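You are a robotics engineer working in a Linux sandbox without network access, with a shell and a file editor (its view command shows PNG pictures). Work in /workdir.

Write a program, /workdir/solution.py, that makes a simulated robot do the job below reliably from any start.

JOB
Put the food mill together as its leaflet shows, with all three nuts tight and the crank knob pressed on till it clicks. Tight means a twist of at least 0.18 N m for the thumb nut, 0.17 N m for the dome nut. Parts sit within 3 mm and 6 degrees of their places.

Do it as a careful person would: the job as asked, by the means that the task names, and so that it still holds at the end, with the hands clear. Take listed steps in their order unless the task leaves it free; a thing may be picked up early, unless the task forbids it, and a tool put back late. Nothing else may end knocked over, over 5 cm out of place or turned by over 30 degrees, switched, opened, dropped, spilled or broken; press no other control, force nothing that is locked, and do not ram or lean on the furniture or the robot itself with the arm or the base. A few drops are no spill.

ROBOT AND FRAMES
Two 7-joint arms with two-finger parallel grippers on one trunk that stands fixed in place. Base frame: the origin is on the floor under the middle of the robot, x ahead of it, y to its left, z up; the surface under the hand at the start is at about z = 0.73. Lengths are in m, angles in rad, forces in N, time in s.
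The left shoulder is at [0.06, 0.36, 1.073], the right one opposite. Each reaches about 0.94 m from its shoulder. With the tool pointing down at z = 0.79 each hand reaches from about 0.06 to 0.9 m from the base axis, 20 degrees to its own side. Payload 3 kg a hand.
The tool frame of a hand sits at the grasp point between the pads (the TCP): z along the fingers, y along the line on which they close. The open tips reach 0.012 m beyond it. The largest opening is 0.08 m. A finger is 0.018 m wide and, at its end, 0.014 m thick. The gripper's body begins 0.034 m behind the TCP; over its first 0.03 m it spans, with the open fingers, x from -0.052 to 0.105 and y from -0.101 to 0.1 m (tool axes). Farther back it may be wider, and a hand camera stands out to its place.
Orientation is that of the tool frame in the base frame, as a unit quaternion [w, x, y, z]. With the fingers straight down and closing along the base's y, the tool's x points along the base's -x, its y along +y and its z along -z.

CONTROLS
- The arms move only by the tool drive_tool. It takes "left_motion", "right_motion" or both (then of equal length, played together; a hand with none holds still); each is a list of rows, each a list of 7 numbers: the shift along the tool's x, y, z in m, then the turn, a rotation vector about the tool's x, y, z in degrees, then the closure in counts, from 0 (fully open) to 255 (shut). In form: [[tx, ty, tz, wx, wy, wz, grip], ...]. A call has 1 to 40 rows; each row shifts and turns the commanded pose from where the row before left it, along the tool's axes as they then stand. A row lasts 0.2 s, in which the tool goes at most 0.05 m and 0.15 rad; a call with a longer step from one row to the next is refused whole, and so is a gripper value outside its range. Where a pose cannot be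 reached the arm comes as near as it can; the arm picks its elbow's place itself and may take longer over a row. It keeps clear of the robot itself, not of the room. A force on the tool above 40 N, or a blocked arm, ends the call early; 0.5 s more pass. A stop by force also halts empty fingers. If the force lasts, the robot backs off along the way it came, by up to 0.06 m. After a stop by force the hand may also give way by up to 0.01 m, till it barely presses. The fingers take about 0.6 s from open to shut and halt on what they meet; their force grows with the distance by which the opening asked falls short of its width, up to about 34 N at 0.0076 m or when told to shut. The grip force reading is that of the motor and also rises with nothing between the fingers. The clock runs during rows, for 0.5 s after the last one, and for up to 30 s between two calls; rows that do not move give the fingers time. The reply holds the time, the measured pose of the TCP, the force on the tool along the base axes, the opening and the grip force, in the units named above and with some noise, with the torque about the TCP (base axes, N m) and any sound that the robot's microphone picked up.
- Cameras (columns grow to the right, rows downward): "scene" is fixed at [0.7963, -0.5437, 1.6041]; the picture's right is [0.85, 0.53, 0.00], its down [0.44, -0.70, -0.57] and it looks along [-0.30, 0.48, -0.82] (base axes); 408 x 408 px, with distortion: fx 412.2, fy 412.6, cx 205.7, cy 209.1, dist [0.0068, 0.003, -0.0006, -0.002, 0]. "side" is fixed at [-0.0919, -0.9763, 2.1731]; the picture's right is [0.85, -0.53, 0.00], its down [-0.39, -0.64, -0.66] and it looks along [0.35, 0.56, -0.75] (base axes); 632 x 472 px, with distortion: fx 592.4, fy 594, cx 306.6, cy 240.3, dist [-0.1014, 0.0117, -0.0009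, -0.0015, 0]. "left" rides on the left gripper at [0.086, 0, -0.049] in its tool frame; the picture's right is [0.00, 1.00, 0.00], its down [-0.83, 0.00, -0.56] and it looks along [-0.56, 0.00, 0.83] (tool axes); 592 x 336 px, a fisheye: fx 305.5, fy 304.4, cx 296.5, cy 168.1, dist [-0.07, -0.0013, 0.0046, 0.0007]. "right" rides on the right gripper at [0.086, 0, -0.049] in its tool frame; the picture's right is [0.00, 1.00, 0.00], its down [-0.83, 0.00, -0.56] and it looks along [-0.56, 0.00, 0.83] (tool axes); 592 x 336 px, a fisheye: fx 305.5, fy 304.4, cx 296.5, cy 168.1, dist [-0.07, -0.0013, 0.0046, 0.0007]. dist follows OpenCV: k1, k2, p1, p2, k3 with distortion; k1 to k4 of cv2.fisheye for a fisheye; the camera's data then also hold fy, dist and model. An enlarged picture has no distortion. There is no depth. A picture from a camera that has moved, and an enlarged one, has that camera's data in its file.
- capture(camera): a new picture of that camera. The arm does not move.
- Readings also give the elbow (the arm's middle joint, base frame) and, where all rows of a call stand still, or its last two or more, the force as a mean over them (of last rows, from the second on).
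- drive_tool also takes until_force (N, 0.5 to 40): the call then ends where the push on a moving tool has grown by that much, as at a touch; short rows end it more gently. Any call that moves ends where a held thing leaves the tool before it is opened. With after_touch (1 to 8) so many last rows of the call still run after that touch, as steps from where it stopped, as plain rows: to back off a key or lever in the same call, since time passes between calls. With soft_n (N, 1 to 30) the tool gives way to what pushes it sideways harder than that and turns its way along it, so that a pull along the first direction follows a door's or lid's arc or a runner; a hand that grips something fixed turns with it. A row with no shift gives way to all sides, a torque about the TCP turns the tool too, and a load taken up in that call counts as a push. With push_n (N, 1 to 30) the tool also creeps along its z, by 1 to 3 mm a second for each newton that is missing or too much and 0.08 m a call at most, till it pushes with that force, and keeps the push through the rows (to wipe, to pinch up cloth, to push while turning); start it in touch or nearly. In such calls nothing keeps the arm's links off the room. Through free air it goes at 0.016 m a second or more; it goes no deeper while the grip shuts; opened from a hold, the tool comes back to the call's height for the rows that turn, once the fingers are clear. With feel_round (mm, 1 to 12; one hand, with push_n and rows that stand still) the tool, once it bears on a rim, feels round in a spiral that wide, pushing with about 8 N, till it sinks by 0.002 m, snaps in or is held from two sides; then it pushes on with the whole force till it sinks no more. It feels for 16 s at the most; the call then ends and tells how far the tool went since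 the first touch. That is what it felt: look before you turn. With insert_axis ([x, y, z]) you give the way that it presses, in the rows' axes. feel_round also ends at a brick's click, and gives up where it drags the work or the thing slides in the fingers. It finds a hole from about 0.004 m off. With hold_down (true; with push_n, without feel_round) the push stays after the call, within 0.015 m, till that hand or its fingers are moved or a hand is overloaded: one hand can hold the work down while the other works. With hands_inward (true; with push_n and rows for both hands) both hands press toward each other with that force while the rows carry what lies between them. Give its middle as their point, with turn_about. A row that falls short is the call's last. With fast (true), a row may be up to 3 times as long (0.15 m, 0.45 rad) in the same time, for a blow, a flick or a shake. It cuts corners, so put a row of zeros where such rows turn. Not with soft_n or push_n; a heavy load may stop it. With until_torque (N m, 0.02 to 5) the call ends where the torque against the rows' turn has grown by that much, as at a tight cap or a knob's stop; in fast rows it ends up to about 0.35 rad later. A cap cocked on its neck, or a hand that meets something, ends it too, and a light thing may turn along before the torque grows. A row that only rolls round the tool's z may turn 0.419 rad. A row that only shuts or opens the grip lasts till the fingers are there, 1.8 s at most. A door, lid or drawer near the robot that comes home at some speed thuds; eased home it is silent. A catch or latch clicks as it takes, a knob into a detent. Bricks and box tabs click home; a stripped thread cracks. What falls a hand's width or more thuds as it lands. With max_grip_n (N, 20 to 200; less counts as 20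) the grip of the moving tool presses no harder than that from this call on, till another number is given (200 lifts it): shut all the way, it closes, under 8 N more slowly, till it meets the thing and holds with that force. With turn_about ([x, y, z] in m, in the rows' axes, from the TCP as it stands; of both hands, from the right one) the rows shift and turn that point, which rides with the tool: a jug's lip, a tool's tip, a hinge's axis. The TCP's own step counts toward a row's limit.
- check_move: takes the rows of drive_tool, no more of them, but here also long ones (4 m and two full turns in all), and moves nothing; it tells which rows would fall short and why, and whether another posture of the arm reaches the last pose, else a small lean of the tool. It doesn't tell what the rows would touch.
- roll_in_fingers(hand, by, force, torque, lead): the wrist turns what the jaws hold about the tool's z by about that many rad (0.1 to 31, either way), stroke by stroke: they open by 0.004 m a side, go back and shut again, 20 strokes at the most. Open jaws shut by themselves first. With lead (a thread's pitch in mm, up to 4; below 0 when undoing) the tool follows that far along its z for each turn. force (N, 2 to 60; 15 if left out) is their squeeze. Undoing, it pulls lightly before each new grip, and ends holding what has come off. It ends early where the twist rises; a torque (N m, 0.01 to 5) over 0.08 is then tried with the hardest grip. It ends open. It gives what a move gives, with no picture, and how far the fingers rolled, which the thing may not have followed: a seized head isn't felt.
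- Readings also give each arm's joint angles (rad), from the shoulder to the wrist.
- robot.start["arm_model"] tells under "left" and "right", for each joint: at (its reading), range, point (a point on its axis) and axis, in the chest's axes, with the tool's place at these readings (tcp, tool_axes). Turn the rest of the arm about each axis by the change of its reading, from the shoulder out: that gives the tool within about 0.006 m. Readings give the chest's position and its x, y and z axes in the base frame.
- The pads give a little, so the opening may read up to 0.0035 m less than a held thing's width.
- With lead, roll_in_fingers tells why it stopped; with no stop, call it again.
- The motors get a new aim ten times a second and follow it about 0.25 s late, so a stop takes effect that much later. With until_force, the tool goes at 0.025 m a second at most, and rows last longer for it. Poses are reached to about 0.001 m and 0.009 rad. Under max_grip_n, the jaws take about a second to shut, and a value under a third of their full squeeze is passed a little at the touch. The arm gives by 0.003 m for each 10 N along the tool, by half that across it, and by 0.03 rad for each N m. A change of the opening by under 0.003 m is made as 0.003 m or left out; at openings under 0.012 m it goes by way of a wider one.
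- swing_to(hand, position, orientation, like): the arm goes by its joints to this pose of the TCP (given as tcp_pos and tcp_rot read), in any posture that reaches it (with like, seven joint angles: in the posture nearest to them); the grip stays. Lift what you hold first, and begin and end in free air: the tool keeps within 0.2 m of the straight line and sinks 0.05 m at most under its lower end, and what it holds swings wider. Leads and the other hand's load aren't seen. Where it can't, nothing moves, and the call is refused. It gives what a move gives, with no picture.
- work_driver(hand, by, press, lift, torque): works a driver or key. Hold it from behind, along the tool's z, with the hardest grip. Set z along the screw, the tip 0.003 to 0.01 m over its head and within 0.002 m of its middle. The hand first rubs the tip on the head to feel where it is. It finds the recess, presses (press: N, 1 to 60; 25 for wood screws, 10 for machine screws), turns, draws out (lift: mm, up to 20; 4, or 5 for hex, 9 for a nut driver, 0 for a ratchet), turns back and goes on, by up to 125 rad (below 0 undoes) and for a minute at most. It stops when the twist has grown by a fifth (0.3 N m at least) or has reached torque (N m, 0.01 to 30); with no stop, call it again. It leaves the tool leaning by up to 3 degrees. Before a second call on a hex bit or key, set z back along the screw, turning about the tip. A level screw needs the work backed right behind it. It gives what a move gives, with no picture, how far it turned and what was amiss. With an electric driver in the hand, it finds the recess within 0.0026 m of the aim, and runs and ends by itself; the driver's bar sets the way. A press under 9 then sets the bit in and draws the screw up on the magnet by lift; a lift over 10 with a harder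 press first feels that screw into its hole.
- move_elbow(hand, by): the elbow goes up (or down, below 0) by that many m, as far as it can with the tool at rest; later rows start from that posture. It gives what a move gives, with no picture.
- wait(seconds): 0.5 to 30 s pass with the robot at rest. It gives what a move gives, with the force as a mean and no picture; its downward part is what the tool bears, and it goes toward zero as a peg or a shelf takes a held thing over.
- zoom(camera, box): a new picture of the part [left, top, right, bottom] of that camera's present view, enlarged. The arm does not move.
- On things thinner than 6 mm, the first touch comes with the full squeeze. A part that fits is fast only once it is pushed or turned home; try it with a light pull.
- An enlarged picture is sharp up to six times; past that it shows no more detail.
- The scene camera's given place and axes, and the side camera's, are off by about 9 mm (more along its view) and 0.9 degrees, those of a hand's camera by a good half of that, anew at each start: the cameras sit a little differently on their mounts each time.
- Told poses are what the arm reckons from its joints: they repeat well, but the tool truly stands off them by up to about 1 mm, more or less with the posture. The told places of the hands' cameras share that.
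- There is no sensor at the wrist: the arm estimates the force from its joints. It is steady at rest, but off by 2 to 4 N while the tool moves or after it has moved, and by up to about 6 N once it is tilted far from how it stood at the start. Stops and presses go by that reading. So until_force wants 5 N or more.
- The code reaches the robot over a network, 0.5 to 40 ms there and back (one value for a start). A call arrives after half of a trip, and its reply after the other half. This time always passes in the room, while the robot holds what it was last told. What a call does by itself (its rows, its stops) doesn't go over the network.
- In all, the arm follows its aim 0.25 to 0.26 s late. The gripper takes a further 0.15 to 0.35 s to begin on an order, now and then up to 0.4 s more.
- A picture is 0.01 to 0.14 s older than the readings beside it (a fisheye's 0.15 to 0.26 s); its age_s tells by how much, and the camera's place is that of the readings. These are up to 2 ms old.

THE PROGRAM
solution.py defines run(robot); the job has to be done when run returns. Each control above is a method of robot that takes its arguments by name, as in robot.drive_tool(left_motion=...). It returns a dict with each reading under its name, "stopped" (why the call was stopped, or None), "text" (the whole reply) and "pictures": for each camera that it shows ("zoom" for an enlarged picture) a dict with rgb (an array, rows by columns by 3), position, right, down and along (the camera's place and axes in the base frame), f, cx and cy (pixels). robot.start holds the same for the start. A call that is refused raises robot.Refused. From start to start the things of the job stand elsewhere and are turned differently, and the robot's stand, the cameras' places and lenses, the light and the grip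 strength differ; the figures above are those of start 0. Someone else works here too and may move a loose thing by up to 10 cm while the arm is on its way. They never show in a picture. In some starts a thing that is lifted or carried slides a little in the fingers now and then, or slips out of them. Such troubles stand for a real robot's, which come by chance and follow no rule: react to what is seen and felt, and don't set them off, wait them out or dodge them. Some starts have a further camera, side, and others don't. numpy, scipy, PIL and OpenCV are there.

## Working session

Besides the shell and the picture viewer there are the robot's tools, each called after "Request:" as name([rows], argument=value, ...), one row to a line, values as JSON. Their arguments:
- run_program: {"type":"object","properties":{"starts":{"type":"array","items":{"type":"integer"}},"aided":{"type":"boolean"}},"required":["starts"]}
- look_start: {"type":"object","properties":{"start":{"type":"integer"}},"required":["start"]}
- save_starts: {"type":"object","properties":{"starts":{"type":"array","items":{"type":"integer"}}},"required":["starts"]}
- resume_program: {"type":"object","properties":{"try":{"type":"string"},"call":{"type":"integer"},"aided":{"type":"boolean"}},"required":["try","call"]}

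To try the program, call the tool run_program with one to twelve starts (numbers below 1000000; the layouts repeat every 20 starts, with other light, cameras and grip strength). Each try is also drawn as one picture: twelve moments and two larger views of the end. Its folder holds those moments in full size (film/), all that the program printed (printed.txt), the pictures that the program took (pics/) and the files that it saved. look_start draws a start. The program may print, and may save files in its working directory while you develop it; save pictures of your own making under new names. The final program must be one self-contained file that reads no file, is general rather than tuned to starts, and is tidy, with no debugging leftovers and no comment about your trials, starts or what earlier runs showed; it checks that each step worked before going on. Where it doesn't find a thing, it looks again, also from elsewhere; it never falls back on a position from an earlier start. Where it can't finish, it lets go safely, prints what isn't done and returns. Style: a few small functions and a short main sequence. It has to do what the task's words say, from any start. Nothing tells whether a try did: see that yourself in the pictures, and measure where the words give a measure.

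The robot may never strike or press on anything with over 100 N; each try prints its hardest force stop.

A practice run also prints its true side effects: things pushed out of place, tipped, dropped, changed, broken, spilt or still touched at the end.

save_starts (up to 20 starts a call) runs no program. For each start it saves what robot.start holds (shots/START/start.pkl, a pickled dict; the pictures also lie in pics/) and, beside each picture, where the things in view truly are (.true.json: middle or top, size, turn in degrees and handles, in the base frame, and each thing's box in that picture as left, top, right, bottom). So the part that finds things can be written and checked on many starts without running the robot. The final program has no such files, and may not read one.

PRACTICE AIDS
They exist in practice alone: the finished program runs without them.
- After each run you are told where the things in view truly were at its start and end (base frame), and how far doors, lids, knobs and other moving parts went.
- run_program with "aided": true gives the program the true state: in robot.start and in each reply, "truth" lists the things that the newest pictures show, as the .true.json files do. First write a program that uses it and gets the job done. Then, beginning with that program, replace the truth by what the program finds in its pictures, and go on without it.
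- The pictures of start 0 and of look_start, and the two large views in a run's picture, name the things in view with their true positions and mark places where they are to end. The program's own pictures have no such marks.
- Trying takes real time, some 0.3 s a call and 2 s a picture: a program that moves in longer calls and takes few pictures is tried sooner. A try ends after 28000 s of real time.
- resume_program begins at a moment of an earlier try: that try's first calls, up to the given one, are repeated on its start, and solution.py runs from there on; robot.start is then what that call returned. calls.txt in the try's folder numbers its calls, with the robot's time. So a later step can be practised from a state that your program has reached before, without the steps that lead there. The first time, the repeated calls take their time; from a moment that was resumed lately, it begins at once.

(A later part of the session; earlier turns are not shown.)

```bash
cd /workdir; ls; ls src dev runs; wc -l src/*.py; cat src/a_geometry.py src/b_parts.py
```

```text
dev
pics
runs
shots
solution.py
src
start0
v
dev:
D.pkl
P0.npy
ba.pkl
ba.py
ba2.py
ba3.py
ba4.py
ba5.py
ba_tcp.pkl
base.py
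dims.py
dots.py
e1.py
e2.py
e3.py
e4.py
e5.py
e6.py
fing.pkl
fing.py
fing2.py
grid.py
hooks.py
lib.py
m1.py
m2.py
m3.py
m4.py
m5.py
mont.py
s1.py
s2.py
t1.py

runs:
002_start0
003_start0
004_start0
005_start14
005_start17
005_start3
005_start7
006_start0
006_start10
007_start1
007_start11
007_start13
007_start15
007_start16
007_start19
007_start3
007_start4
007_start6
007_start7
007_start8
007_start9
008_start11
008_start3

src:
a_geometry.py
b_parts.py
c_vision.py
d_hand.py
f_work.py
  142 src/a_geometry.py
   79 src/b_parts.py
  121 src/c_vision.py
  150 src/d_hand.py
  124 src/f_work.py
  616 total
"""Assembles the food mill in the order of its leaflet.

Every part is found by fitting the edges of its model to pictures of the hand cameras.
Lengths are in mm, angles in degrees, and poses are 4 x 4 matrices in the base frame.
"""
import itertools

import cv2
import numpy as np
from scipy.spatial import cKDTree
from scipy.spatial.transform import Rotation


class Trouble(Exception):
    """A step did not work."""


# ---------------------------------------------------------------- poses

def shift(x=0.0, y=0.0, z=0.0):
    pose = np.eye(4)
    pose[:3, 3] = x, y, z
    return pose


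def turn(x=0.0, y=0.0, z=0.0):
    """The turn by a rotation vector."""
    pose = np.eye(4)
    pose[:3, :3] = Rotation.from_rotvec([x, y, z], degrees=True).as_matrix()
    return pose


def rotvec(pose):
    return Rotation.from_matrix(pose[:3, :3]).as_rotvec(degrees=True)


def placed(pose, place):
    """The same orientation at another place."""
    pose = pose.copy()
    pose[:3, 3] = place
    return pose


def moved(pose, points):
    return np.asarray(points) @ pose[:3, :3].T + pose[:3, 3]


def unit(vectors):
    return vectors / (np.linalg.norm(vectors, axis=-1, keepdims=True) + 1e-12)


def angle(a, b):
    return np.degrees(np.arccos(np.clip(np.dot(a, b), -1, 1)))


def tipping(a, b):
    """The least turn from one direction to another."""
    return turn(*unit(np.cross(a, b)) * angle(a, b))


def grid(*axes):
    return np.stack(np.meshgrid(*axes, indexing='ij'), -1).reshape(-1, len(axes)).astype(float)


inv, norm = np.linalg.inv, np.linalg.norm
UP = np.array([0.0, 0.0, 1.0])
DOWN = turn(y=180)


# ---------------------------------------------------------------- models

def sheet(net):
    """The triangles of a net of points."""
    a, b, c, d = net[:-1, :-1], net[1:, :-1], net[1:, 1:], net[:-1, 1:]
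    faces = np.concatenate([np.stack(corners, 2).reshape(-1, 3, 3) for corners in ((a, b, c), (a, c, d))])
    return faces[norm(np.cross(faces[:, 1] - faces[:, 0], faces[:, 2] - faces[:, 0]), axis=1) > 1e-6]


def loft(outline, profile, x=0.0, y=0.0):
    """A closed outline, scaled and raised by each (scale, height) of the profile."""
    ring = np.array([*outline, outline[0]], float)
    return sheet(np.array([np.c_[ring * scale + (x, y), np.full(len(ring), z)] for scale, z in profile]))


def lathe(profile, x=0.0, y=0.0, sides=32):
    around = (np.arange(sides) + 0.5) * 2 * np.pi / sides
    return loft(np.c_[np.cos(around), np.sin(around)] * (1 + 3.3 / sides ** 2), profile, x, y)


def prism(outline, low, high, x=0.0, y=0.0):
    return loft(outline, [(0, low), (1, low), (1, high), (0, high)], x, y)


def block(x0, x1, y0, y1, z0, z1):
    corners = np.array([(-1, -1), (1, -1), (1, 1), (-1, 1)]) * ((x1 - x0) / 2, (y1 - y0) / 2)
    return prism(corners, z0, z1, (x0 + x1) / 2, (y0 + y1) / 2)


class Shape:
    """A model: its triangles, and points along every edge that can show in a picture."""

    def __init__(self, *solids, wires=(), spacing=2.0):
        self.faces = np.concatenate([np.zeros((0, 3, 3)), *solids])
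        edges = {(tuple(a), tuple(b)): [] for a, b in wires}
        for face in self.faces.round(5).tolist():
            for a, b, c in (face, face[1:] + face[:1], face[2:] + face[:2]):
                edges.setdefault(tuple(sorted((tuple(a), tuple(b)))), []).append(c)
        rows = []
        for (a, b), tips in edges.items():
            a, b = np.array(a), np.array(b)
            along, length = unit(b - a), norm(b - a)
            wings = np.array((tips * 2)[:2] if tips else [a, a]) - a
            wings = unit(wings - np.outer(wings @ along, along))
            bend = 180 - angle(*wings)
            count = max(1, round(length / spacing)) * (bend > 1)
            rows += [(a + (b - a) * (i + 0.5) / count, along, wings, bend > 38, length / count) for i in range(count)]
        self.points, self.tangents, self.wings, self.sharp, self.lengths = map(np.array, zip(*rows))
        self.radius = norm(self.points, axis=1).max()

    def edges(self, pose, eye, screens=()):
        """The creases and outlines that the eye sees: points, directions and lengths."""
        local = moved(inv(pose), eye)
        sides = np.einsum('ij,ikj->ik', np.cross(self.tangents, self.points - local), self.wings)
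        shown = np.flatnonzero(self.sharp | (sides[:, 0] * sides[:, 1] > 0))
        points = moved(pose, self.points[shown])
        seen = ~hidden(points, eye, np.concatenate([moved(pose, self.faces), *screens]))
        return points[seen], self.tangents[shown[seen]] @ pose[:3, :3].T, self.lengths[shown[seen]]


def hidden(points, eye, faces):
    """Which points lie behind one of the triangles."""
    faces = faces - eye
    planes = np.cross(faces, np.roll(faces, -1, axis=1))
    volume = np.einsum('ij,ij->i', planes[:, 0], faces[:, 2])
    usable = np.abs(volume) > 1e-3
    a, b, c = (planes[usable] / volume[usable, None, None]).transpose(1, 0, 2)
    rays = points - eye
    rays -= 0.4 * unit(rays)
    u, v, w = rays @ a.T, rays @ b.T, rays @ c.T
    return ((u >= 0) & (v >= 0) & (w >= 0) & (u + v + w > 1)).any(axis=1)


# ---------------------------------------------------------------- the parts of the mill

def pin(radius, low, high, x=0.0, y=0.0):
    return lathe([(radius, low), (radius, high - 1.1), (radius - 1, high), (0, high)], x, y, 16)


def blade(start):
    return sheet(np.array([[moved(turn(z=start + 130.5 * part), point)
                            for point in ((12, 0, -31), (55.9, 0, 29.5 * part - 47.2))]
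                           for part in np.linspace(0, 1, 25)]))


def crank_outline():
    corners = [(38.8, 2.6), (-38.5, 5.3), (-38.5, -5.3), (38.8, -2.6)]
    return [moved(shift(*corner) @ turn(z=90 * k + step), (5.6, 0, 0))[:2]
            for k, corner in enumerate(corners) for step in np.linspace(0, 90, 5)]


def leaning(*tilts, step=20):
    """Orientations of a round part with its axis at those tilts."""
    return [turn(z=way) @ turn(y=tilt) for tilt in tilts
            for way in np.linspace(0, 360, max(1, round(360 / step * np.sin(np.radians(tilt)))), endpoint=False)]


def spun(step, span=360, tilts=(0,)):
    """Orientations of a part that is not round."""
    return [tipping(UP, lean[:3, 2]) @ turn(z=yaw) for lean in leaning(*tilts, step=15)
            for yaw in np.arange(0, span, step)]


SQUARE = [(1, 1), (-1, 1), (-1, -1), (1, -1)]
LUGS = [block(-13.3, 13.3, side * 100.6 - 11.9, side * 100.6 + 11.9, 120, 123) for side in (-1, 1)]
STUDS = [pin(2.95, 123, 139, y=side * 100) for side in (-1, 1)]
HOPPER = Shape(lathe([(51.7, 46), (51.7, 48.3), (60.9, 48.3), (88.7, 120), (91.9, 120), (63.3, 46), (51.7, 46)], sides=64),
               block(-178.5, -105.5, -11, 11, 105.4, 115.2), *LUGS, *STUDS, spacing=3)
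DISC = Shape(lathe([(0, -2.5), (59.9, -2.5), (59.9, 0), (0, 0)], sides=64),
             lathe([(8.8, 0), (8.8, 15.9), (4.8, 15.9), (3.5, 14.7), (3.5, 2)]))
ROTOR = Shape(blade(0.5), blade(180.5), block(-3.9, 3.9, -3.9, 3.9, 36, 45.9), pin(2.95, 45.9, 55),
              lathe([(0, -50), (3.2, -50), (3.2, -35), (12.3, -35), (12.3, -26.3), (6, -26.3), (6, 36), (0, 36)]))
BAR = Shape(block(-112.7, 112.7, -13.7, 13.7, -5.9, 0),
            *[lathe([(radius, -5.9), (radius, 0)], x) for radius, x in ((3.8, -100), (9.45, 0), (3.8, 100))], spacing=3)
BUSH = Shape(lathe([(6.4, 7.5), (12.45, 7.5), (12.45, -0.9), (9.2, -0.9), (9.2, -6), (8, -7.3), (6.4, -7.3), (6.4, 7.5)]))
THUMB_NUT = Shape(lathe([(3.3, 7.5), (12.7, 7.5), (12.7, -3.4), (7, -3.4), (7, -7.4), (3.3, -7.4), (3.3, 7.5)]))
CRANK = Shape(prism(crank_outline(), -9.9, 0), loft(SQUARE, [(4.27, -9.9), (4.27, 0)], -33), pin(4, 0, 20, 34.8))
DOME_NUT = Shape(lathe([(3.3, 2), (3.3, -8.5), (12.1, -8.5), (12.1, 2.2), (11.2, 2.3), (9.4, 5.6), (5.6, 7.6), (0, 8.4)]))
KNOB = Shape(lathe([(0, -1), (4.25, -1), (4.25, -21), (10.9, -21), (10.9, -0.5), (13.9, 7.2), (13.8, 16),
                    (12.6, 18.5), (9.4, 20.6), (0, 20.6)]))
TABLE, BOARD = 730.0, 740.0
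ANY_WAY = np.arange(0, 360, 15)


class Part:
    """A part and how it is handled.

    rests: the orientations it may lie in. seat: its pose on the hopper, which it may take turned by any of turns.
    The pads close on width at band, coming from any of rolls and, to fit it, leaning by skew at the most.
    entry: how far over its seat it first meets the mill.
    """

    def __init__(self, name, shape, rests, width, band, seat, entry, rolls=ANY_WAY, turns=ANY_WAY, skew=0):
        self.name, self.shape, self.rests, self.width, self.band = name, shape, rests, width, band
        self.seat, self.entry, self.rolls, self.turns, self.skew = seat, entry, rolls, turns, skew
        self.round = len(turns) > 2


TUMBLED = leaning(*range(0, 181, 18))
sieve_disc = Part('sieve disc', DISC, leaning(0, 8), 18, (0, 0, 14), shift(z=51), 70, skew=20)
paddle_rotor = Part('paddle rotor', ROTOR, spun(8, 180, (0, 20)), 12, (0, 0, 22), shift(z=102) @ turn(z=90), 15,
                    turns=(0, 180), skew=20)
cross_bar = Part('cross bar', BAR, spun(3, 180), 28, (-30, 0, -0.8), shift(z=129) @ turn(z=90), 34,
                 rolls=(0, 180), turns=(0, 180))
bearing_bush = Part('bearing bush', BUSH, TUMBLED, 25, (0, 0, 4.6), shift(z=130), 34)
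thumb_nuts = [Part('thumb nut', THUMB_NUT, TUMBLED, 25.5, (0, 0, 1.5), shift(0, y, 136.5), 10) for y in (100, -100)]
crank_arm = Part('crank arm', CRANK, spun(8, 360, (0, 15, 30)), 20, (-5, 0, -3.5), shift(33, 0, 148), 19,
                 rolls=(0, 180), turns=(0,))
dome_nut = Part('dome nut', DOME_NUT, TUMBLED, 24.5, (0, 0, -2.3), shift(z=156.5), 9)
crank_knob = Part('crank knob', KNOB, leaning(0, 65, 84, 105, 180, step=15), 28, (0, 0, 11.5), shift(67.8, 0, 169), 20)
```

```bash
cd /workdir; cat src/c_vision.py src/d_hand.py
```

```text
# ---------------------------------------------------------------- pictures

def sample(image, pixels):
    """The image's values at an array of (column, row) pairs; zero outside."""
    flat = pixels.reshape(-1, 2).astype(np.float32)
    padded = np.resize(flat, (len(flat) // 512 + 1, 512, 2))
    values = cv2.remap(image, padded, None, cv2.INTER_LINEAR)
    return values.reshape(-1, *image.shape[2:])[:len(flat)].reshape(*pixels.shape[:-1], *image.shape[2:])


def edge_field(rgb):
    """For each pixel the edge through it: its doubled angle, with a length from 0 to 1."""
    image = cv2.GaussianBlur(np.sqrt(rgb.astype(np.float32) + 10), (0, 0), 1.0)
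    gx, gy = (cv2.Sobel(image, -1, dx, 1 - dx, scale=1 / 8) for dx in (1, 0))
    strength = np.sqrt((gx ** 2 + gy ** 2).sum(2)) + 1e-6
    floor = 0.06 + 2 * np.percentile(strength, 30)
    field = np.dstack([(gx ** 2 - gy ** 2).sum(2), (2 * gx * gy).sum(2)])
    return field / (strength * np.hypot(strength, floor + cv2.GaussianBlur(strength, (0, 0), 2.5)))[..., None]


class View:
    """An enlarged picture, the pose of its camera, and what hides things in it."""

    def __init__(self, picture, camera, screens=()):
        self.rgb, self.camera, self.eye, self.screens = picture['rgb'], camera, camera[:3, 3], list(screens)
        self.focal, self.middle = picture['f'], np.array([picture['cx'], picture['cy']])
        self.fields = {0: edge_field(self.rgb)}

    def pixels(self, points):
        local = (points - self.eye) @ self.camera[:3, :3]
        return local[..., :2] / np.maximum(local[..., 2:], 1) * self.focal + self.middle

    def scale(self, point):
        """Pixels for each mm at that point."""
        return self.focal / max(30, (point - self.eye) @ self.camera[:3, 2])

    def field(self, blur):
        """The edge field, widened to about so many pixels."""
        level = max(0, round(2 * np.log2(blur / 1.3)))
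        if level not in self.fields:
            width = 2 ** (level / 2)
            wide = cv2.GaussianBlur(self.fields[0], (0, 0), 1.3 * np.sqrt(width ** 2 - 1)) * width
            self.fields[level] = wide / (1 + (wide ** 2).sum(2, keepdims=True) ** 2) ** 0.25
        return self.fields[level]

    def edges(self, shape, pose, screens=()):
        """The shape's edge points in the picture: places, normals in space, doubled angles, weights."""
        points, tangents, lengths = shape.edges(pose, self.eye, [*self.screens, *screens])
        pixels = self.pixels(points)
        inside = ((pixels > 4) & (pixels < np.array(self.rgb.shape[1::-1]) - 5)).all(1)
        across = np.cross(tangents, unit(points - self.eye))
        x, y = unit((across @ self.camera[:3, :3])[:, :2]).T
        found = points, unit(across), np.c_[x * x - y * y, 2 * x * y], lengths * norm(across, axis=1)
        return [values[inside] for values in found]


# ---------------------------------------------------------------- fitting

def nearest_edges(view, points, normals, angles, reach):
    """How far each point is from a picture edge that runs its way, and how clear that edge is."""
    scale = view.scale(points.mean(0))
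    reach = max(reach, 2.5 / scale)
    steps = np.linspace(-reach, reach, 21)
    pixels = view.pixels(points[:, None] + normals[:, None] * steps[:, None])
    profile = np.einsum('ijk,ik->ij', sample(view.field(reach * scale / 6), pixels), angles)
    before, here, after = profile[:, :-2], profile[:, 1:-1], profile[:, 2:]
    peaks = ((here > before) & (here >= after)) * here.clip(0) * np.exp(-(steps[1:-1] / reach) ** 2)
    best = np.arange(len(points)), peaks.argmax(1)
    bias = (before - after)[best] / np.minimum(2 * (before - 2 * here + after)[best], -1e-9)
    offsets = steps[1 + best[1]] + bias.clip(-0.5, 0.5) * reach / 10
    return offsets / reach, reach, (peaks[best] > 0) * ((here[best] - 0.1) / 0.4).clip(0, 1)


def refine(shape, pose, views, reach=3.0, finest=0.3, stiff=(0,) * 6, screens=()):
    """Pulls the shape onto the pictures' edges. Gives its pose and the share of its edges that are there.

    stiff holds the shifts along and the turns about the shape's own axes to their first values.
    Each picture may slip sideways a little, as the pose of its camera is not exact.
    """
    slack = [(50 / norm(view.eye - pose[:3, 3])) ** 2 if len(views) > 1 else 1e3 for view in views]
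    springs = np.diag([*stiff, *np.repeat(slack, 3)])
    strayed = np.zeros(len(springs))
    for reach in [*np.geomspace(reach, finest, 7), finest, finest]:
        rows, matched, total = [], 0, 1e-9
        for view, slip, own in zip(views, strayed[6:].reshape(-1, 3), np.eye(len(views))):
            points, normals, angles, weights = view.edges(shape, shift(*slip) @ pose, screens)
            if len(points):
                offsets, span, clear = nearest_edges(view, points, normals, angles, reach)
                local, arms = normals @ pose[:3, :3], moved(inv(pose), points - slip) / shape.radius
                rows.append(np.c_[local, np.cross(arms, local), np.kron(own, normals),
                                  offsets * span, np.full(len(points), span), clear * weights])
                matched, total = matched + (clear * (abs(offsets) < 0.6)) @ weights, total + weights.sum()
        if matched == 0:
            return pose, 0.0
        rows, step = np.concatenate(rows), 0 * strayed
        slopes, (gaps, spans, trust) = rows[:, :-3], rows[:, -3:].T
        for _ in range(4):
            weights = trust / total / (1 + (3 * (gaps - slopes @ step) / spans) ** 2) * spans.min() / spans
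            step = np.linalg.solve(slopes.T * weights @ slopes + springs + 1e-5 * np.eye(len(step)),
                                   slopes.T * weights @ gaps - springs @ strayed)
        strayed += step
        pose = pose @ shift(*step[:3]) @ turn(*np.degrees(step[3:6] / shape.radius))
    return pose, matched / total


def search(shape, poses, views, offsets, blur, screens=()):
    """Slides each pose over the offsets. Gives the poses where they fit best, the best first."""
    found = []
    for pose in poses:
        scores, total = np.zeros(len(offsets)), 1e-9
        for view in views:
            points, _, angles, weights = view.edges(shape, pose, screens)
            some = slice(None, None, len(points) // 80 + 1)
            field = view.field(blur * view.scale(pose[:3, 3]))
            values = sample(field, view.pixels(points[some] + offsets[:, None]))
            scores += values.reshape(len(offsets), -1) @ (angles * weights[:, None])[some].ravel()
            total += weights[some].sum()
        found.append((scores.max() / total, shift(*offsets[scores.argmax()]) @ pose))
    return [pose for _, pose in sorted(found, key=lambda pair: -pair[0])]


# ---------------------------------------------------------------- the hands

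CAMERA = shift(86, 0, -49) @ turn(y=-34.25) @ turn(z=90)
TRAVEL = 935.0
FINGER_EDGES = [((8.86, 9.43, -4.46), (8.71, 9.47, 9.23)), ((8.75, 8.05, -4.70), (-8.40, 7.99, -4.88)),
                ((-8.89, 8.71, -4.45), (-8.46, 0.59, -4.44)), ((7.58, 9.66, 11.91), (6.52, 0.66, 12.52)),
                ((9.17, 8.12, -5.18), (10.44, 17.74, -21.58)), ((-9.04, 8.20, -5.16), (-9.86, 15.02, -17.10)),
                ((8.90, 15.96, -5.18), (10.27, 23.90, -19.07)), ((8.80, 14.29, -4.61), (9.06, 14.00, 9.12)),
                ((-8.62, -0.01, -4.78), (-8.70, -0.06, 1.64))]


def hand_blocks(opening):
    """Boxes round the fingers, the body, the camera and the wrist, in the tool frame."""
    gap = opening / 2
    finger = [(-9, 9, gap, gap + 14.5, -5, 12), (-10.5, 10.5, gap + 8, gap + 21, -13, -5),
              (-10.5, 10.5, gap + 12, gap + 27, -34, -13)]
    mirrored = [(x0, x1, -y1, -y0, z0, z1) for x0, x1, y0, y1, z0, z1 in finger]
    return np.array(finger + mirrored + [(-21, 21, -101, 101, -105, -34), (-52, -21, -16, 16, -80, -44),
                                         (72, 106, -14, 14, -80, -43), (21, 80, -6, 6, -100, -62),
                                         (-48, 48, -48, 48, -220, -105)])


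def tool_pose(place, yaw, pitch=0.0):
    """Fingers down. At yaw 0 the camera is on the robot's side; a positive pitch raises it."""
    return shift(*place) @ turn(z=yaw) @ turn(y=pitch) @ DOWN


def viewpoint(point, yaw, pitch, distance):
    """The tool's pose that puts the point in the middle of the camera's picture."""
    tool = tool_pose((0, 0, 0), yaw, pitch)
    return placed(tool, point - moved(tool @ CAMERA, (0, 0, distance)))


def yaw_and_lean(pose):
    """A tool's orientation as a yaw within the wrist's range, followed by a lean."""
    lean = rotvec(tipping(-UP, pose[:3, 2]))
    return (rotvec(turn(*-lean) @ pose @ DOWN)[2] + 115) % 360 - 115, lean


def rows_along(poses, grip, stride=45.0, sweep=8.0):
    """The rows of drive_tool that lead from the first of the poses through the others."""
    path = [poses[0]]
    for start, goal in zip(poses, poses[1:]):
        (yaw0, lean0), (yaw1, lean1) = yaw_and_lean(start), yaw_and_lean(goal)
        way = goal[:3, 3] - start[:3, 3]
        if abs(yaw1 - yaw0) > 340:
            yaw1 -= 360 * np.sign(yaw1 - yaw0)
        count = int(max(norm(way) / stride, (abs(yaw1 - yaw0) + norm(lean1 - lean0)) / sweep)) + 1
        for part in np.arange(1, count + 1) / count:
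            path.append(shift(*start[:3, 3] + part * way) @ turn(*lean0 + part * (lean1 - lean0))
                        @ turn(z=yaw0 + part * (yaw1 - yaw0)) @ DOWN)
    steps = [inv(a) @ b for a, b in zip(path, path[1:])]
    return [[*(step[:3, 3] / 1000).tolist(), *rotvec(step).tolist(), grip] for step in steps]


class Hand:
    """One arm with its gripper and its camera."""

    def __init__(self, robot, side):
        self.robot, self.side, self.grip, self.mount = robot, side, 0, CAMERA
        self.sign = 1 if side == 'left' else -1
        self.shoulder = np.array([60, 360 * self.sign, 1073])
        self.read(robot.start)

    def read(self, reply):
        w, *xyz = reply[self.side + '_tcp_rot']
        self.pose = shift(*np.multiply(reply[self.side + '_tcp_pos'], 1000))
        self.pose[:3, :3] = Rotation.from_quat([*xyz, w]).as_matrix()
        self.opening = reply[self.side + '_opening'] * 1000
        self.reply = reply
        return reply

    def drive(self, rows, **guards):
        for first in range(0, len(rows), 40):
            if self.read(self.robot.drive_tool(**{self.side + '_motion': rows[first:first + 40]}, **guards))['stopped']:
                break
        return self.reply

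    def still(self, count):
        return [[0, 0, 0, 0, 0, 0, self.grip]] * count

    def move(self, *poses, stride=45.0, **guards):
        return self.drive(rows_along([self.pose, *poses], self.grip, stride) + self.still(1), **guards)

    def route(self, goal, height=TRAVEL):
        """The way to the goal: up, across at the height or above, and down."""
        ends = [shift(z=max(0, height - pose[2, 3])) @ pose for pose in (self.pose, goal)]
        return [*ends, goal]

    def travel(self, goal, height=TRAVEL):
        self.move(*self.route(goal, height), stride=35)
        if norm(self.pose[:3, 3] - goal[:3, 3]) > 5:
            self.move(goal)
        if self.reply['stopped'] or norm(self.pose[:3, 3] - goal[:3, 3]) > 5:
            raise Trouble(f'the {self.side} hand did not get where it was sent')

    def park(self):
        self.travel(tool_pose((330, 500 * self.sign, 1100), 0))

    def stretch(self, pose):
        """How far the wrist is from the shoulder with the tool at that pose."""
        x, y, z = moved(inv(pose), self.shoulder)
        return np.hypot(np.hypot(x, y) - 88, z + 210)

    def bearing(self, point):
        x, y, _ = point - self.shoulder
        return np.degrees(np.arctan2(y, x))

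    def reaches(self, *poses):
        if max(map(self.stretch, poses)) > 712:
            return False
        rows = rows_along([self.pose, *poses], self.grip, 300, 60)
        return 'would fall short' not in self.robot.check_move(**{self.side + '_motion': rows})['text']

    def open(self, width=80.0):
        self.grip = int(np.clip(255 * (1 - width / 80), 0, 255))
        self.drive(self.still(1))

    def zoom(self, column, row, half):
        half = int(np.clip(half, 45, 168))
        left = int(np.clip(column - half, 0, 592 - 2 * half))
        top = int(np.clip(row - half, 0, 336 - 2 * half))
        reply = self.robot.zoom(camera=self.side, box=[left, top, left + 2 * half, top + 2 * half])
        picture = reply['pictures']['zoom']
        left, _, right = np.linalg.svd(np.transpose([picture['right'], picture['down'], picture['along']]))
        self.pose[:3, :3] = left @ right @ CAMERA[:3, :3].T
        return picture

    def look(self, point, radius):
        """An enlarged picture of what lies within the radius of the point."""
        local = moved(inv(self.pose @ self.mount), point)
        off = np.arctan2(norm(local[:2]), local[2])
        column, row = (296, 168) + 305 * off * (1 - 0.07 * off ** 2) * unit(local[:2])
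        picture = self.zoom(column, row, 320 * np.arctan(radius / norm(local)))
        fingers = [block(*box + np.tile((-0.6, 0.6), 3)) for box in hand_blocks(self.opening)[:7]]
        return View(picture, self.pose @ self.mount, [moved(self.pose, np.concatenate(fingers))])

    def calibrate(self):
        """Finds how the camera sits on its mount, from the edges of the open fingers."""
        finger = np.array(FINGER_EDGES) + (0, self.opening / 2, 0)
        fingers = Shape(wires=[*finger, *finger * (1, -1, 1)], spacing=0.7)
        views = [View(self.zoom(296 + side * 145, 281, 55), CAMERA) for side in (-1, 1)]
        steps = np.arange(-14, 14.1, 1.5)
        guesses = [search(fingers, [np.eye(4)], views, grid(steps, steps, steps), blur)[0] for blur in (0.5, 0.8, 1.2)]
        pose, share = max((refine(fingers, guess, views, 1.5, 0.15, (1e-7,) * 6) for guess in guesses),
                          key=lambda fit: fit[1])
        self.mount = inv(pose) @ CAMERA
        return share
```

```bash
cd /workdir; cat src/f_work.py dev/hooks.py dev/e6.py; cat runs/008_start3/log.txt; cat runs/008_start3/printed.txt; tail -20 runs/008_start3/calls.txt
```

```text
# ---------------------------------------------------------------- looking closely

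LEVEL = (0, 0, 0.02, 9, 9, 0)


def cube(half, step):
    steps = np.arange(-half, half + 0.01, step)
    return grid(steps, steps, steps)


def best_fit(shape, poses, views, offsets, tries=6, **options):
    """The best pose among those near the given ones, and the share of its edges that are there."""
    found = search(shape, poses, views, offsets, 1.1, options.get('screens', ()))[:tries]
    return max((refine(shape, pose, views, 2.5, 0.5, **options) for pose in found), key=lambda fit: fit[1])


def two_views(hand, point, radius):
    """Pictures of the point from two sides."""
    views, yaws = [], []
    for yaw in hand.bearing(point) + np.array([-45, 45, 0, 90, -90, 135, 180, -135]):
        tool = viewpoint(point, yaw, 5, 330 if radius > 20 else 200)
        if all(abs(yaw - other) > 60 for other in yaws) and hand.reaches(*hand.route(tool)):
            hand.travel(tool)
            views.append(hand.look(point, radius))
            yaws.append(yaw)
            if len(views) == 2:
                return views
    raise Trouble('the camera cannot get a good view')


def upright(part, pose):
    """For a round part the same pose, spun so that its y axis lies level."""
    x, y, z = pose[:3, 2]
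    spin = turn(z=np.degrees(np.arctan2(y, x))) @ turn(y=angle(UP, (x, y, z)))
    return placed(spin, pose[:3, 3]) if part.round else pose


def inspect(hand, part, guess):
    """Measures how a loose part lies near the guess."""
    place = guess[:3, 3]
    views = two_views(hand, place, part.shape.radius + 18)
    poses = [placed(rest, place) for rest in part.rests if part.round or rest[:3, 0] @ guess[:3, 0] > 0.95]
    rough = search(part.shape, [guess, *poses[::5]], views, cube(12, 3), 2.5)[0]
    pose, share = best_fit(part.shape, [placed(pose, rough[:3, 3]) for pose in [guess, *poses]], views, cube(4.5, 1.5))
    note('inspect', part.name, pose, share, views, part.shape)
    if share < 0.45:
        raise Trouble(f'the {part.name} is not where it was')
    return upright(part, pose), views


def in_hand(hand, part, held, view=None):
    """Measures the part's pose in the tool frame."""
    if abs(hand.opening - part.width) > 4.5:
        raise Trouble(f'the {part.name} is not in the fingers')
    view = view or hand.look(moved(hand.pose, (10, 0, 18)), min(part.shape.radius + 12, 70))
    poses = [hand.pose @ shift(z=7.5) @ turn(y=pitch) @ shift(z=-7.5) @ held for pitch in range(-24, 25, 6)]
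    offsets = grid(np.arange(-6, 6.1), [-1, 0, 1], np.arange(-4, 10.1)) @ hand.pose[:3, :3].T
    pose, share = best_fit(part.shape, poses, [view], offsets, 3)
    note('in hand', part.name, pose, share, [view], part.shape, inv(hand.pose) @ pose @ inv(held))
    if share < 0.4:
        raise Trouble(f'the {part.name} cannot be made out in the fingers')
    if part.round:
        pose = placed(tipping((hand.pose @ held)[:3, 2], pose[:3, 2]) @ hand.pose @ held, pose[:3, 3])
    return inv(hand.pose) @ pose


# ---------------------------------------------------------------- choosing a grip

def crowding(tool, opening, obstacles):
    """How much the hand at that pose, and on its way in, comes too near to things."""
    blocks = hand_blocks(opening)
    local = moved(inv(tool), obstacles[norm(obstacles[:, :2] - tool[:2, 3], axis=1) < 190])
    local = local[(local[:, 2] < 20) & (abs(local[:, :2]) < 120).all(1)]
    beyond = np.maximum(blocks[:, None, 0::2] - (0, 0, 50) - local, local - blocks[:, None, 1::2])
    gaps = norm(beyond.clip(0), axis=2) / np.array([3] * 6 + [10] * 5)[:, None]
    corners = np.array([list(itertools.product(*box.reshape(3, 2))) for box in blocks[6:]])
    return ((1 - gaps).clip(0) ** 2).max(0).sum() + 5 * max(0, TABLE + 4 - moved(tool, corners)[..., 2].min())


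def lowest_tip(tool, opening):
    tips = grid((-8, 8), (-opening / 2 - 14, opening / 2 + 14), (11.5,))
    return moved(tool, tips)[:, 2].min()


def grips(part, pose, obstacles, skews):
    """The tool's poses that take the part without meeting anything, each with its cost."""
    floor = moved(pose, part.shape.points)[:, 2].min() + 1
    for roll, skew, cant in itertools.product(part.rolls, skews, (0,) if part.round else (0, -8, 8, -16, 16)):
        tool = pose @ turn(z=roll) @ shift(*part.band) @ turn(y=skew) @ turn(x=cant) @ DOWN @ shift(z=-7.5)
        rise = max(0, floor - lowest_tip(tool, part.width))
        if tool[2, 2] < -0.6 and abs(tool[2, 1]) < 0.3 and rise < 6:
            tool = shift(z=rise) @ tool
            yield abs(skew) + abs(cant) + 30 * abs(tool[2, 1]), crowding(tool, part.width + 12, obstacles), tool


def awkward(hand, tool):
    """A cost for poses near the ends of the arm's reach and of its wrist's range."""
    yaw = yaw_and_lean(tool)[0] - hand.bearing(tool[:3, 3])
    return abs(yaw - 10) / 40 + max(0, abs(yaw - 45) - 120) / 4 + max(0, hand.stretch(tool) - 680) / 3


# ---------------------------------------------------------------- handling

def pick(hand, part, pose, views, tool):
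    """Takes the part with the tool at that pose and lifts it. Gives its pose in the tool frame."""
    hand.open(part.width + 12)
    hand.travel(tool @ shift(z=-45))
    view = hand.look(pose[:3, 3], min(part.shape.radius + 8, 70))
    now, _ = refine(part.shape, pose, [*views, view], 2, 0.4)
    share = refine(part.shape, now, [view], 1, 0.5)[1]
    note('pregrasp', part.name, now, share, [view], part.shape, inv(pose) @ now)
    if share < 0.4:
        raise Trouble(f'the {part.name} has been moved')
    tool = shift(*now[:3, 3] - pose[:3, 3]) @ tool
    hand.move(tool @ shift(z=-15), stride=12)
    hand.move(tool, stride=3, until_force=7)
    note('at grasp', inv(tool) @ hand.pose, hand.reply['stopped'])
    held = inv(hand.pose) @ placed(pose, now[:3, 3])
    hand.open(0)
    note('closed', hand.opening)
    hand.move(shift(z=30) @ hand.pose, stride=10)
    return in_hand(hand, part, held)


import pickle, time
np.set_printoptions(precision=2, suppress=True, linewidth=200)
LOG, COUNT, T0 = open('log.txt', 'w'), [0], time.time()
def fmt(a):
    if isinstance(a, np.ndarray) and a.shape == (4, 4): return f'{a[:3, 3]}/{rotvec(a).round(1)}'
    if isinstance(a, (float, np.floating)): return f'{a:.2f}'
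    return str(a)
def note(*args):
    args = list(args); tag = ''
    for i, a in enumerate(args):
        if isinstance(a, list) and a and isinstance(a[0], View):
            pose, shape = args[i - 2], args[i + 1]; COUNT[0] += 1; tag = f' #{COUNT[0]}'; ims = []
            for v in a:
                im = v.rgb.copy()
                for u in v.pixels(v.edges(shape, pose)[0]): cv2.circle(im, tuple((u * 16).astype(int)), 18, (0, 255, 0), -1, cv2.LINE_AA, 4)
                ims.append(im)
            cv2.imwrite(f'n{COUNT[0]:03d}.jpg', np.hstack(ims)[..., ::-1])
            pickle.dump(dict(args=[x for x in args if isinstance(x, (str, np.ndarray, float))], views=[vd(v) for v in a]), open(f'n{COUNT[0]:03d}.pkl', 'wb'))
            del args[i:i + 2]; break
    LOG.write(' '.join(map(fmt, args)) + tag + '\n'); LOG.flush()
def vd(v): return dict(pic=dict(rgb=v.rgb, f=v.focal, cx=v.middle[0], cy=v.middle[1]), camera=v.camera, screens=[s.astype('f4') for s in v.screens])
def ring(hands):
    views = []
    for hand, other in (hands, hands[::-1]):
        other.park()
        middle = np.array([550, 65 + 165 * hand.sign, TABLE])
        for yaw in (-65, 5, 75, 145, 215):
            tool = viewpoint(middle, yaw, 10, 520)
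            hand.move(tool); note('ring', hand.side, yaw, norm(hand.pose[:3, 3] - tool[:3, 3]), hand.stretch(tool), hand.reply[hand.side + " joints allow a turn about the tool's z of"])
            views.append(hand.look(middle, 1000))
    return views
def say(hand, what):
    r = hand.reply; note(what, hand.pose[:3, 3], 'F', r[hand.side + '_force'], 'T', r[hand.side + '_ft_torque'], 'op', hand.opening, r['stopped'], '|', r['text'].split('time_s')[0][:400].replace('\n', ' '))
def run(robot):
    R, L = hands = Hand(robot, 'right'), Hand(robot, 'left')
    for h in hands: note('cal', h.calibrate())
    pickle.dump(dict(truth=robot.start['truth'], views=[vd(v) for v in ring(hands)]), open('ring.pkl', 'wb'))
    L.park()
    T = {t['name']: t for t in robot.start['truth']}
    t = T['mill hopper']; mill = shift(*np.array(t['centre']) * 1e3) @ turn(z=t['yaw'] + 90) @ shift(36, 0, -69)
    V = two_views(R, moved(mill, (-20, 0, 100)), 150)
    mill, share = best_fit(HOPPER, [mill], V, cube(4.5, 1.5), stiff=LEVEL); note('mill', mill, share, V, HOPPER)
    for part, dz, yaw in ((sieve_disc, -6, 0), (paddle_rotor, -3, 90), (cross_bar, 3, 90)):
        guess = shift(*np.array(T[part.name]['centre']) * 1e3) @ shift(z=dz) @ turn(z=yaw)
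        pose, views = inspect(R, part, guess)
        obstacles = moved(mill, HOPPER.points)
        options = []
        for cost, crowd, tool in grips(part, pose, obstacles, range(-part.skew, part.skew + 1, 5)):
            for a in part.turns:
                goal = mill @ part.seat @ turn(z=a) @ inv(pose) @ tool
                c2 = crowding(shift(z=16 * (part is sieve_disc)) @ goal, part.width + 10, obstacles) if a % 45 == 0 else 99
                options.append((cost + crowd + c2 + awkward(R, tool) + awkward(R, goal), a, tool, goal))
        options.sort(key=lambda o: o[0])
        cost, a, tool, goal = next(o for o in options if R.reaches(*R.route(o[2]), shift(z=150) @ o[2], shift(z=100) @ o[3], o[3]))
        note('plan', cost, a, yaw_and_lean(tool), yaw_and_lean(goal))
        held = pick(R, part, pose, views, tool)
        goal = mill @ part.seat @ turn(z=a) @ inv(held)
        R.travel(shift(z=part.entry + 20 + 40 * (part is paddle_rotor)) @ goal, TRAVEL + 40 * (part is paddle_rotor))
        held = in_hand(R, part, held); goal = mill @ part.seat @ turn(z=a) @ inv(held)
        v = R.look(moved(mill, (0, 0, 100)), 1000); note('hover', *refine(HOPPER, mill, [v], 2, .5, LEVEL, [moved(R.pose @ held, part.shape.faces)]), [v], HOPPER)
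        R.move(shift(z=part.entry + 3 if part is not sieve_disc else 25) @ goal, stride=10); say(R, 'above')
        R.move(shift(z=-4 if part is not sieve_disc else 0) @ goal, stride=1.5, until_force=7); say(R, 'down'); note('rel', R.pose[:3, 3] - goal[:3, 3])
        if part is sieve_disc: R.move(shift(z=1.5) @ R.pose)
        R.open(part.width + 10); say(R, 'open'); R.move(shift(z=100) @ R.pose)
        V = two_views(R, moved(mill, (0, 0, 100)), 125)
        mill2, share = refine(HOPPER, mill, V, 2, .5, LEVEL); note('mill', mill2, share, V, HOPPER)
        p, share = best_fit(part.shape, [mill2 @ part.seat @ turn(z=a)], V, cube(4.5, 1.5), screens=[moved(mill2, HOPPER.faces)]); note('seated', p, share, V, part.shape, inv(mill2) @ p)
        mill = mill2
    pickle.dump(dict(mill=mill, R=R.mount, L=L.mount), open('state.pkl', 'wb'))
cal 0.98
cal 0.96
ring right -65 0.52 551.92 [0.175, -5.411]
ring right 5 0.49 474.03 [1.745, -4.189]
ring right 75 1.02 493.06 [3.142, -2.618]
ring right 145 0.68 583.65 [4.189, -1.571]
ring right 215 0.54 624.76 [5.411, -0.524]
ring left -65 0.94 458.13 [3.491, -3.142]
ring left 5 0.64 435.69 [5.236, -1.745]
ring left 75 1.00 507.26 [5.411, -0.349]
ring left 145 14.31 577.78 [5.76, 0.0]
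ring left 215 163.85 556.15 [5.76, 0.0]
mill [ 518.03 -291.02  730.19]/[ 0.  -0.  -1.6] 0.85 #1
inspect sieve disc [575.29  75.77 751.86]/[  0.2   0.1 122.3] 0.82 #2
plan 50.52 315 (np.float64(61.00440586008102), array([0.05, 0.19, 0.  ])) (np.float64(28.4376843483727), array([ 0., -0.,  0.]))
pregrasp sieve disc [575.39  75.53 751.12]/[ -0.8  -0.2 -12.9] 0.96 [ 0.16 -0.2  -0.74]/[-0.8 -0.5  1.1] #3
at grasp [-0.53  0.25 -0.68]/[-0.3 -0.2 -0.1] None
closed 17.00
in hand sieve disc [574.35  75.36 779.6 ]/[  0.3   0.2 -13.3] 0.87 [0.47 0.24 1.12]/[-0.1 -0.3 -0.6] #4
in hand sieve disc [ 517.23 -290.64  872.6 ]/[ -0.3  -0.1 -46.8] 0.89 [-0.07  0.05  0.01]/[0.  0.1 0.1] #5
hover [ 517.48 -290.95  729.5 ]/[ 0.  -0.  -1.5] 0.82 #6
above [ 519.  -290.6  829.7] F [-1.5, -1.3, -1.7] T [-0.03, -0.38, 0.09] op 17.00 None | 
down [ 518.3 -290.   816.4] F [-1.7, 0.6, -1.1] T [-0.09, -0.35, -0.07] op 17.00 stopped in row 13 (right hand): the force on the tool passed its limit at 52 N (the readings are from after the stop); the commanded pose is now the measured one | 
rel [-0.57  0.61 11.91]
open [ 518.2 -290.7  817.6] F [-2.1, -2.1, -1.6] T [0.1, -0.36, -0.02] op 28.00 None | 
mill [ 517.9  -291.2   730.21]/[ 0.  -0.  -1.6] 0.69 #7
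seated [ 518.12 -291.02  782.19]/[  0.    0.4 -46.6] 0.86 [ 0.22  0.19 51.98]/[  0.    0.4 -45. ] #8
inspect paddle rotor [575.43 -74.84 794.36]/[ 0.1 -0.1 89.2] 0.93 #9
plan 0.54 0 (np.float64(29.20897801069978), array([0.1 , 0.01, 0.  ])) (np.float64(28.397900600940943), array([ 0., -0.,  0.]))
pregrasp paddle rotor [575.19 -74.73 794.09]/[ 0.  -0.1 89.2] 0.92 [ 0.1   0.24 -0.27]/[-0.1  0.  -0. ] #10
at grasp [-0.52 -0.31 -0.01]/[-0.4  0.   0. ] None
closed 12.00
Traceback (most recent call last):
  File "solution.py", line 672, in run
    held = pick(R, part, pose, views, tool)
  File "solution.py", line 614, in pick
    return in_hand(hand, part, held)
  File "solution.py", line 546, in in_hand
    raise Trouble(f'the {part.name} is not in the fingers')
<run_path>.Trouble: the paddle rotor is not in the fingers
57 87.2 s check_move
58 90.1 s drive_tool
59 90.1 s zoom
60 90.2 s check_move
61 93.9 s drive_tool
62 93.9 s zoom
63 94.3 s check_move
64 97.4 s drive_tool
65 97.5 s zoom
66 97.5 s check_move
67 101.2 s drive_tool
68 101.2 s zoom
69 104.8 s check_move
70 106.0 s drive_tool
71 108.7 s drive_tool
72 108.7 s zoom
73 110.2 s drive_tool
74 112.1 s drive_tool
75 113.2 s drive_tool
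76 114.7 s drive_tool
```

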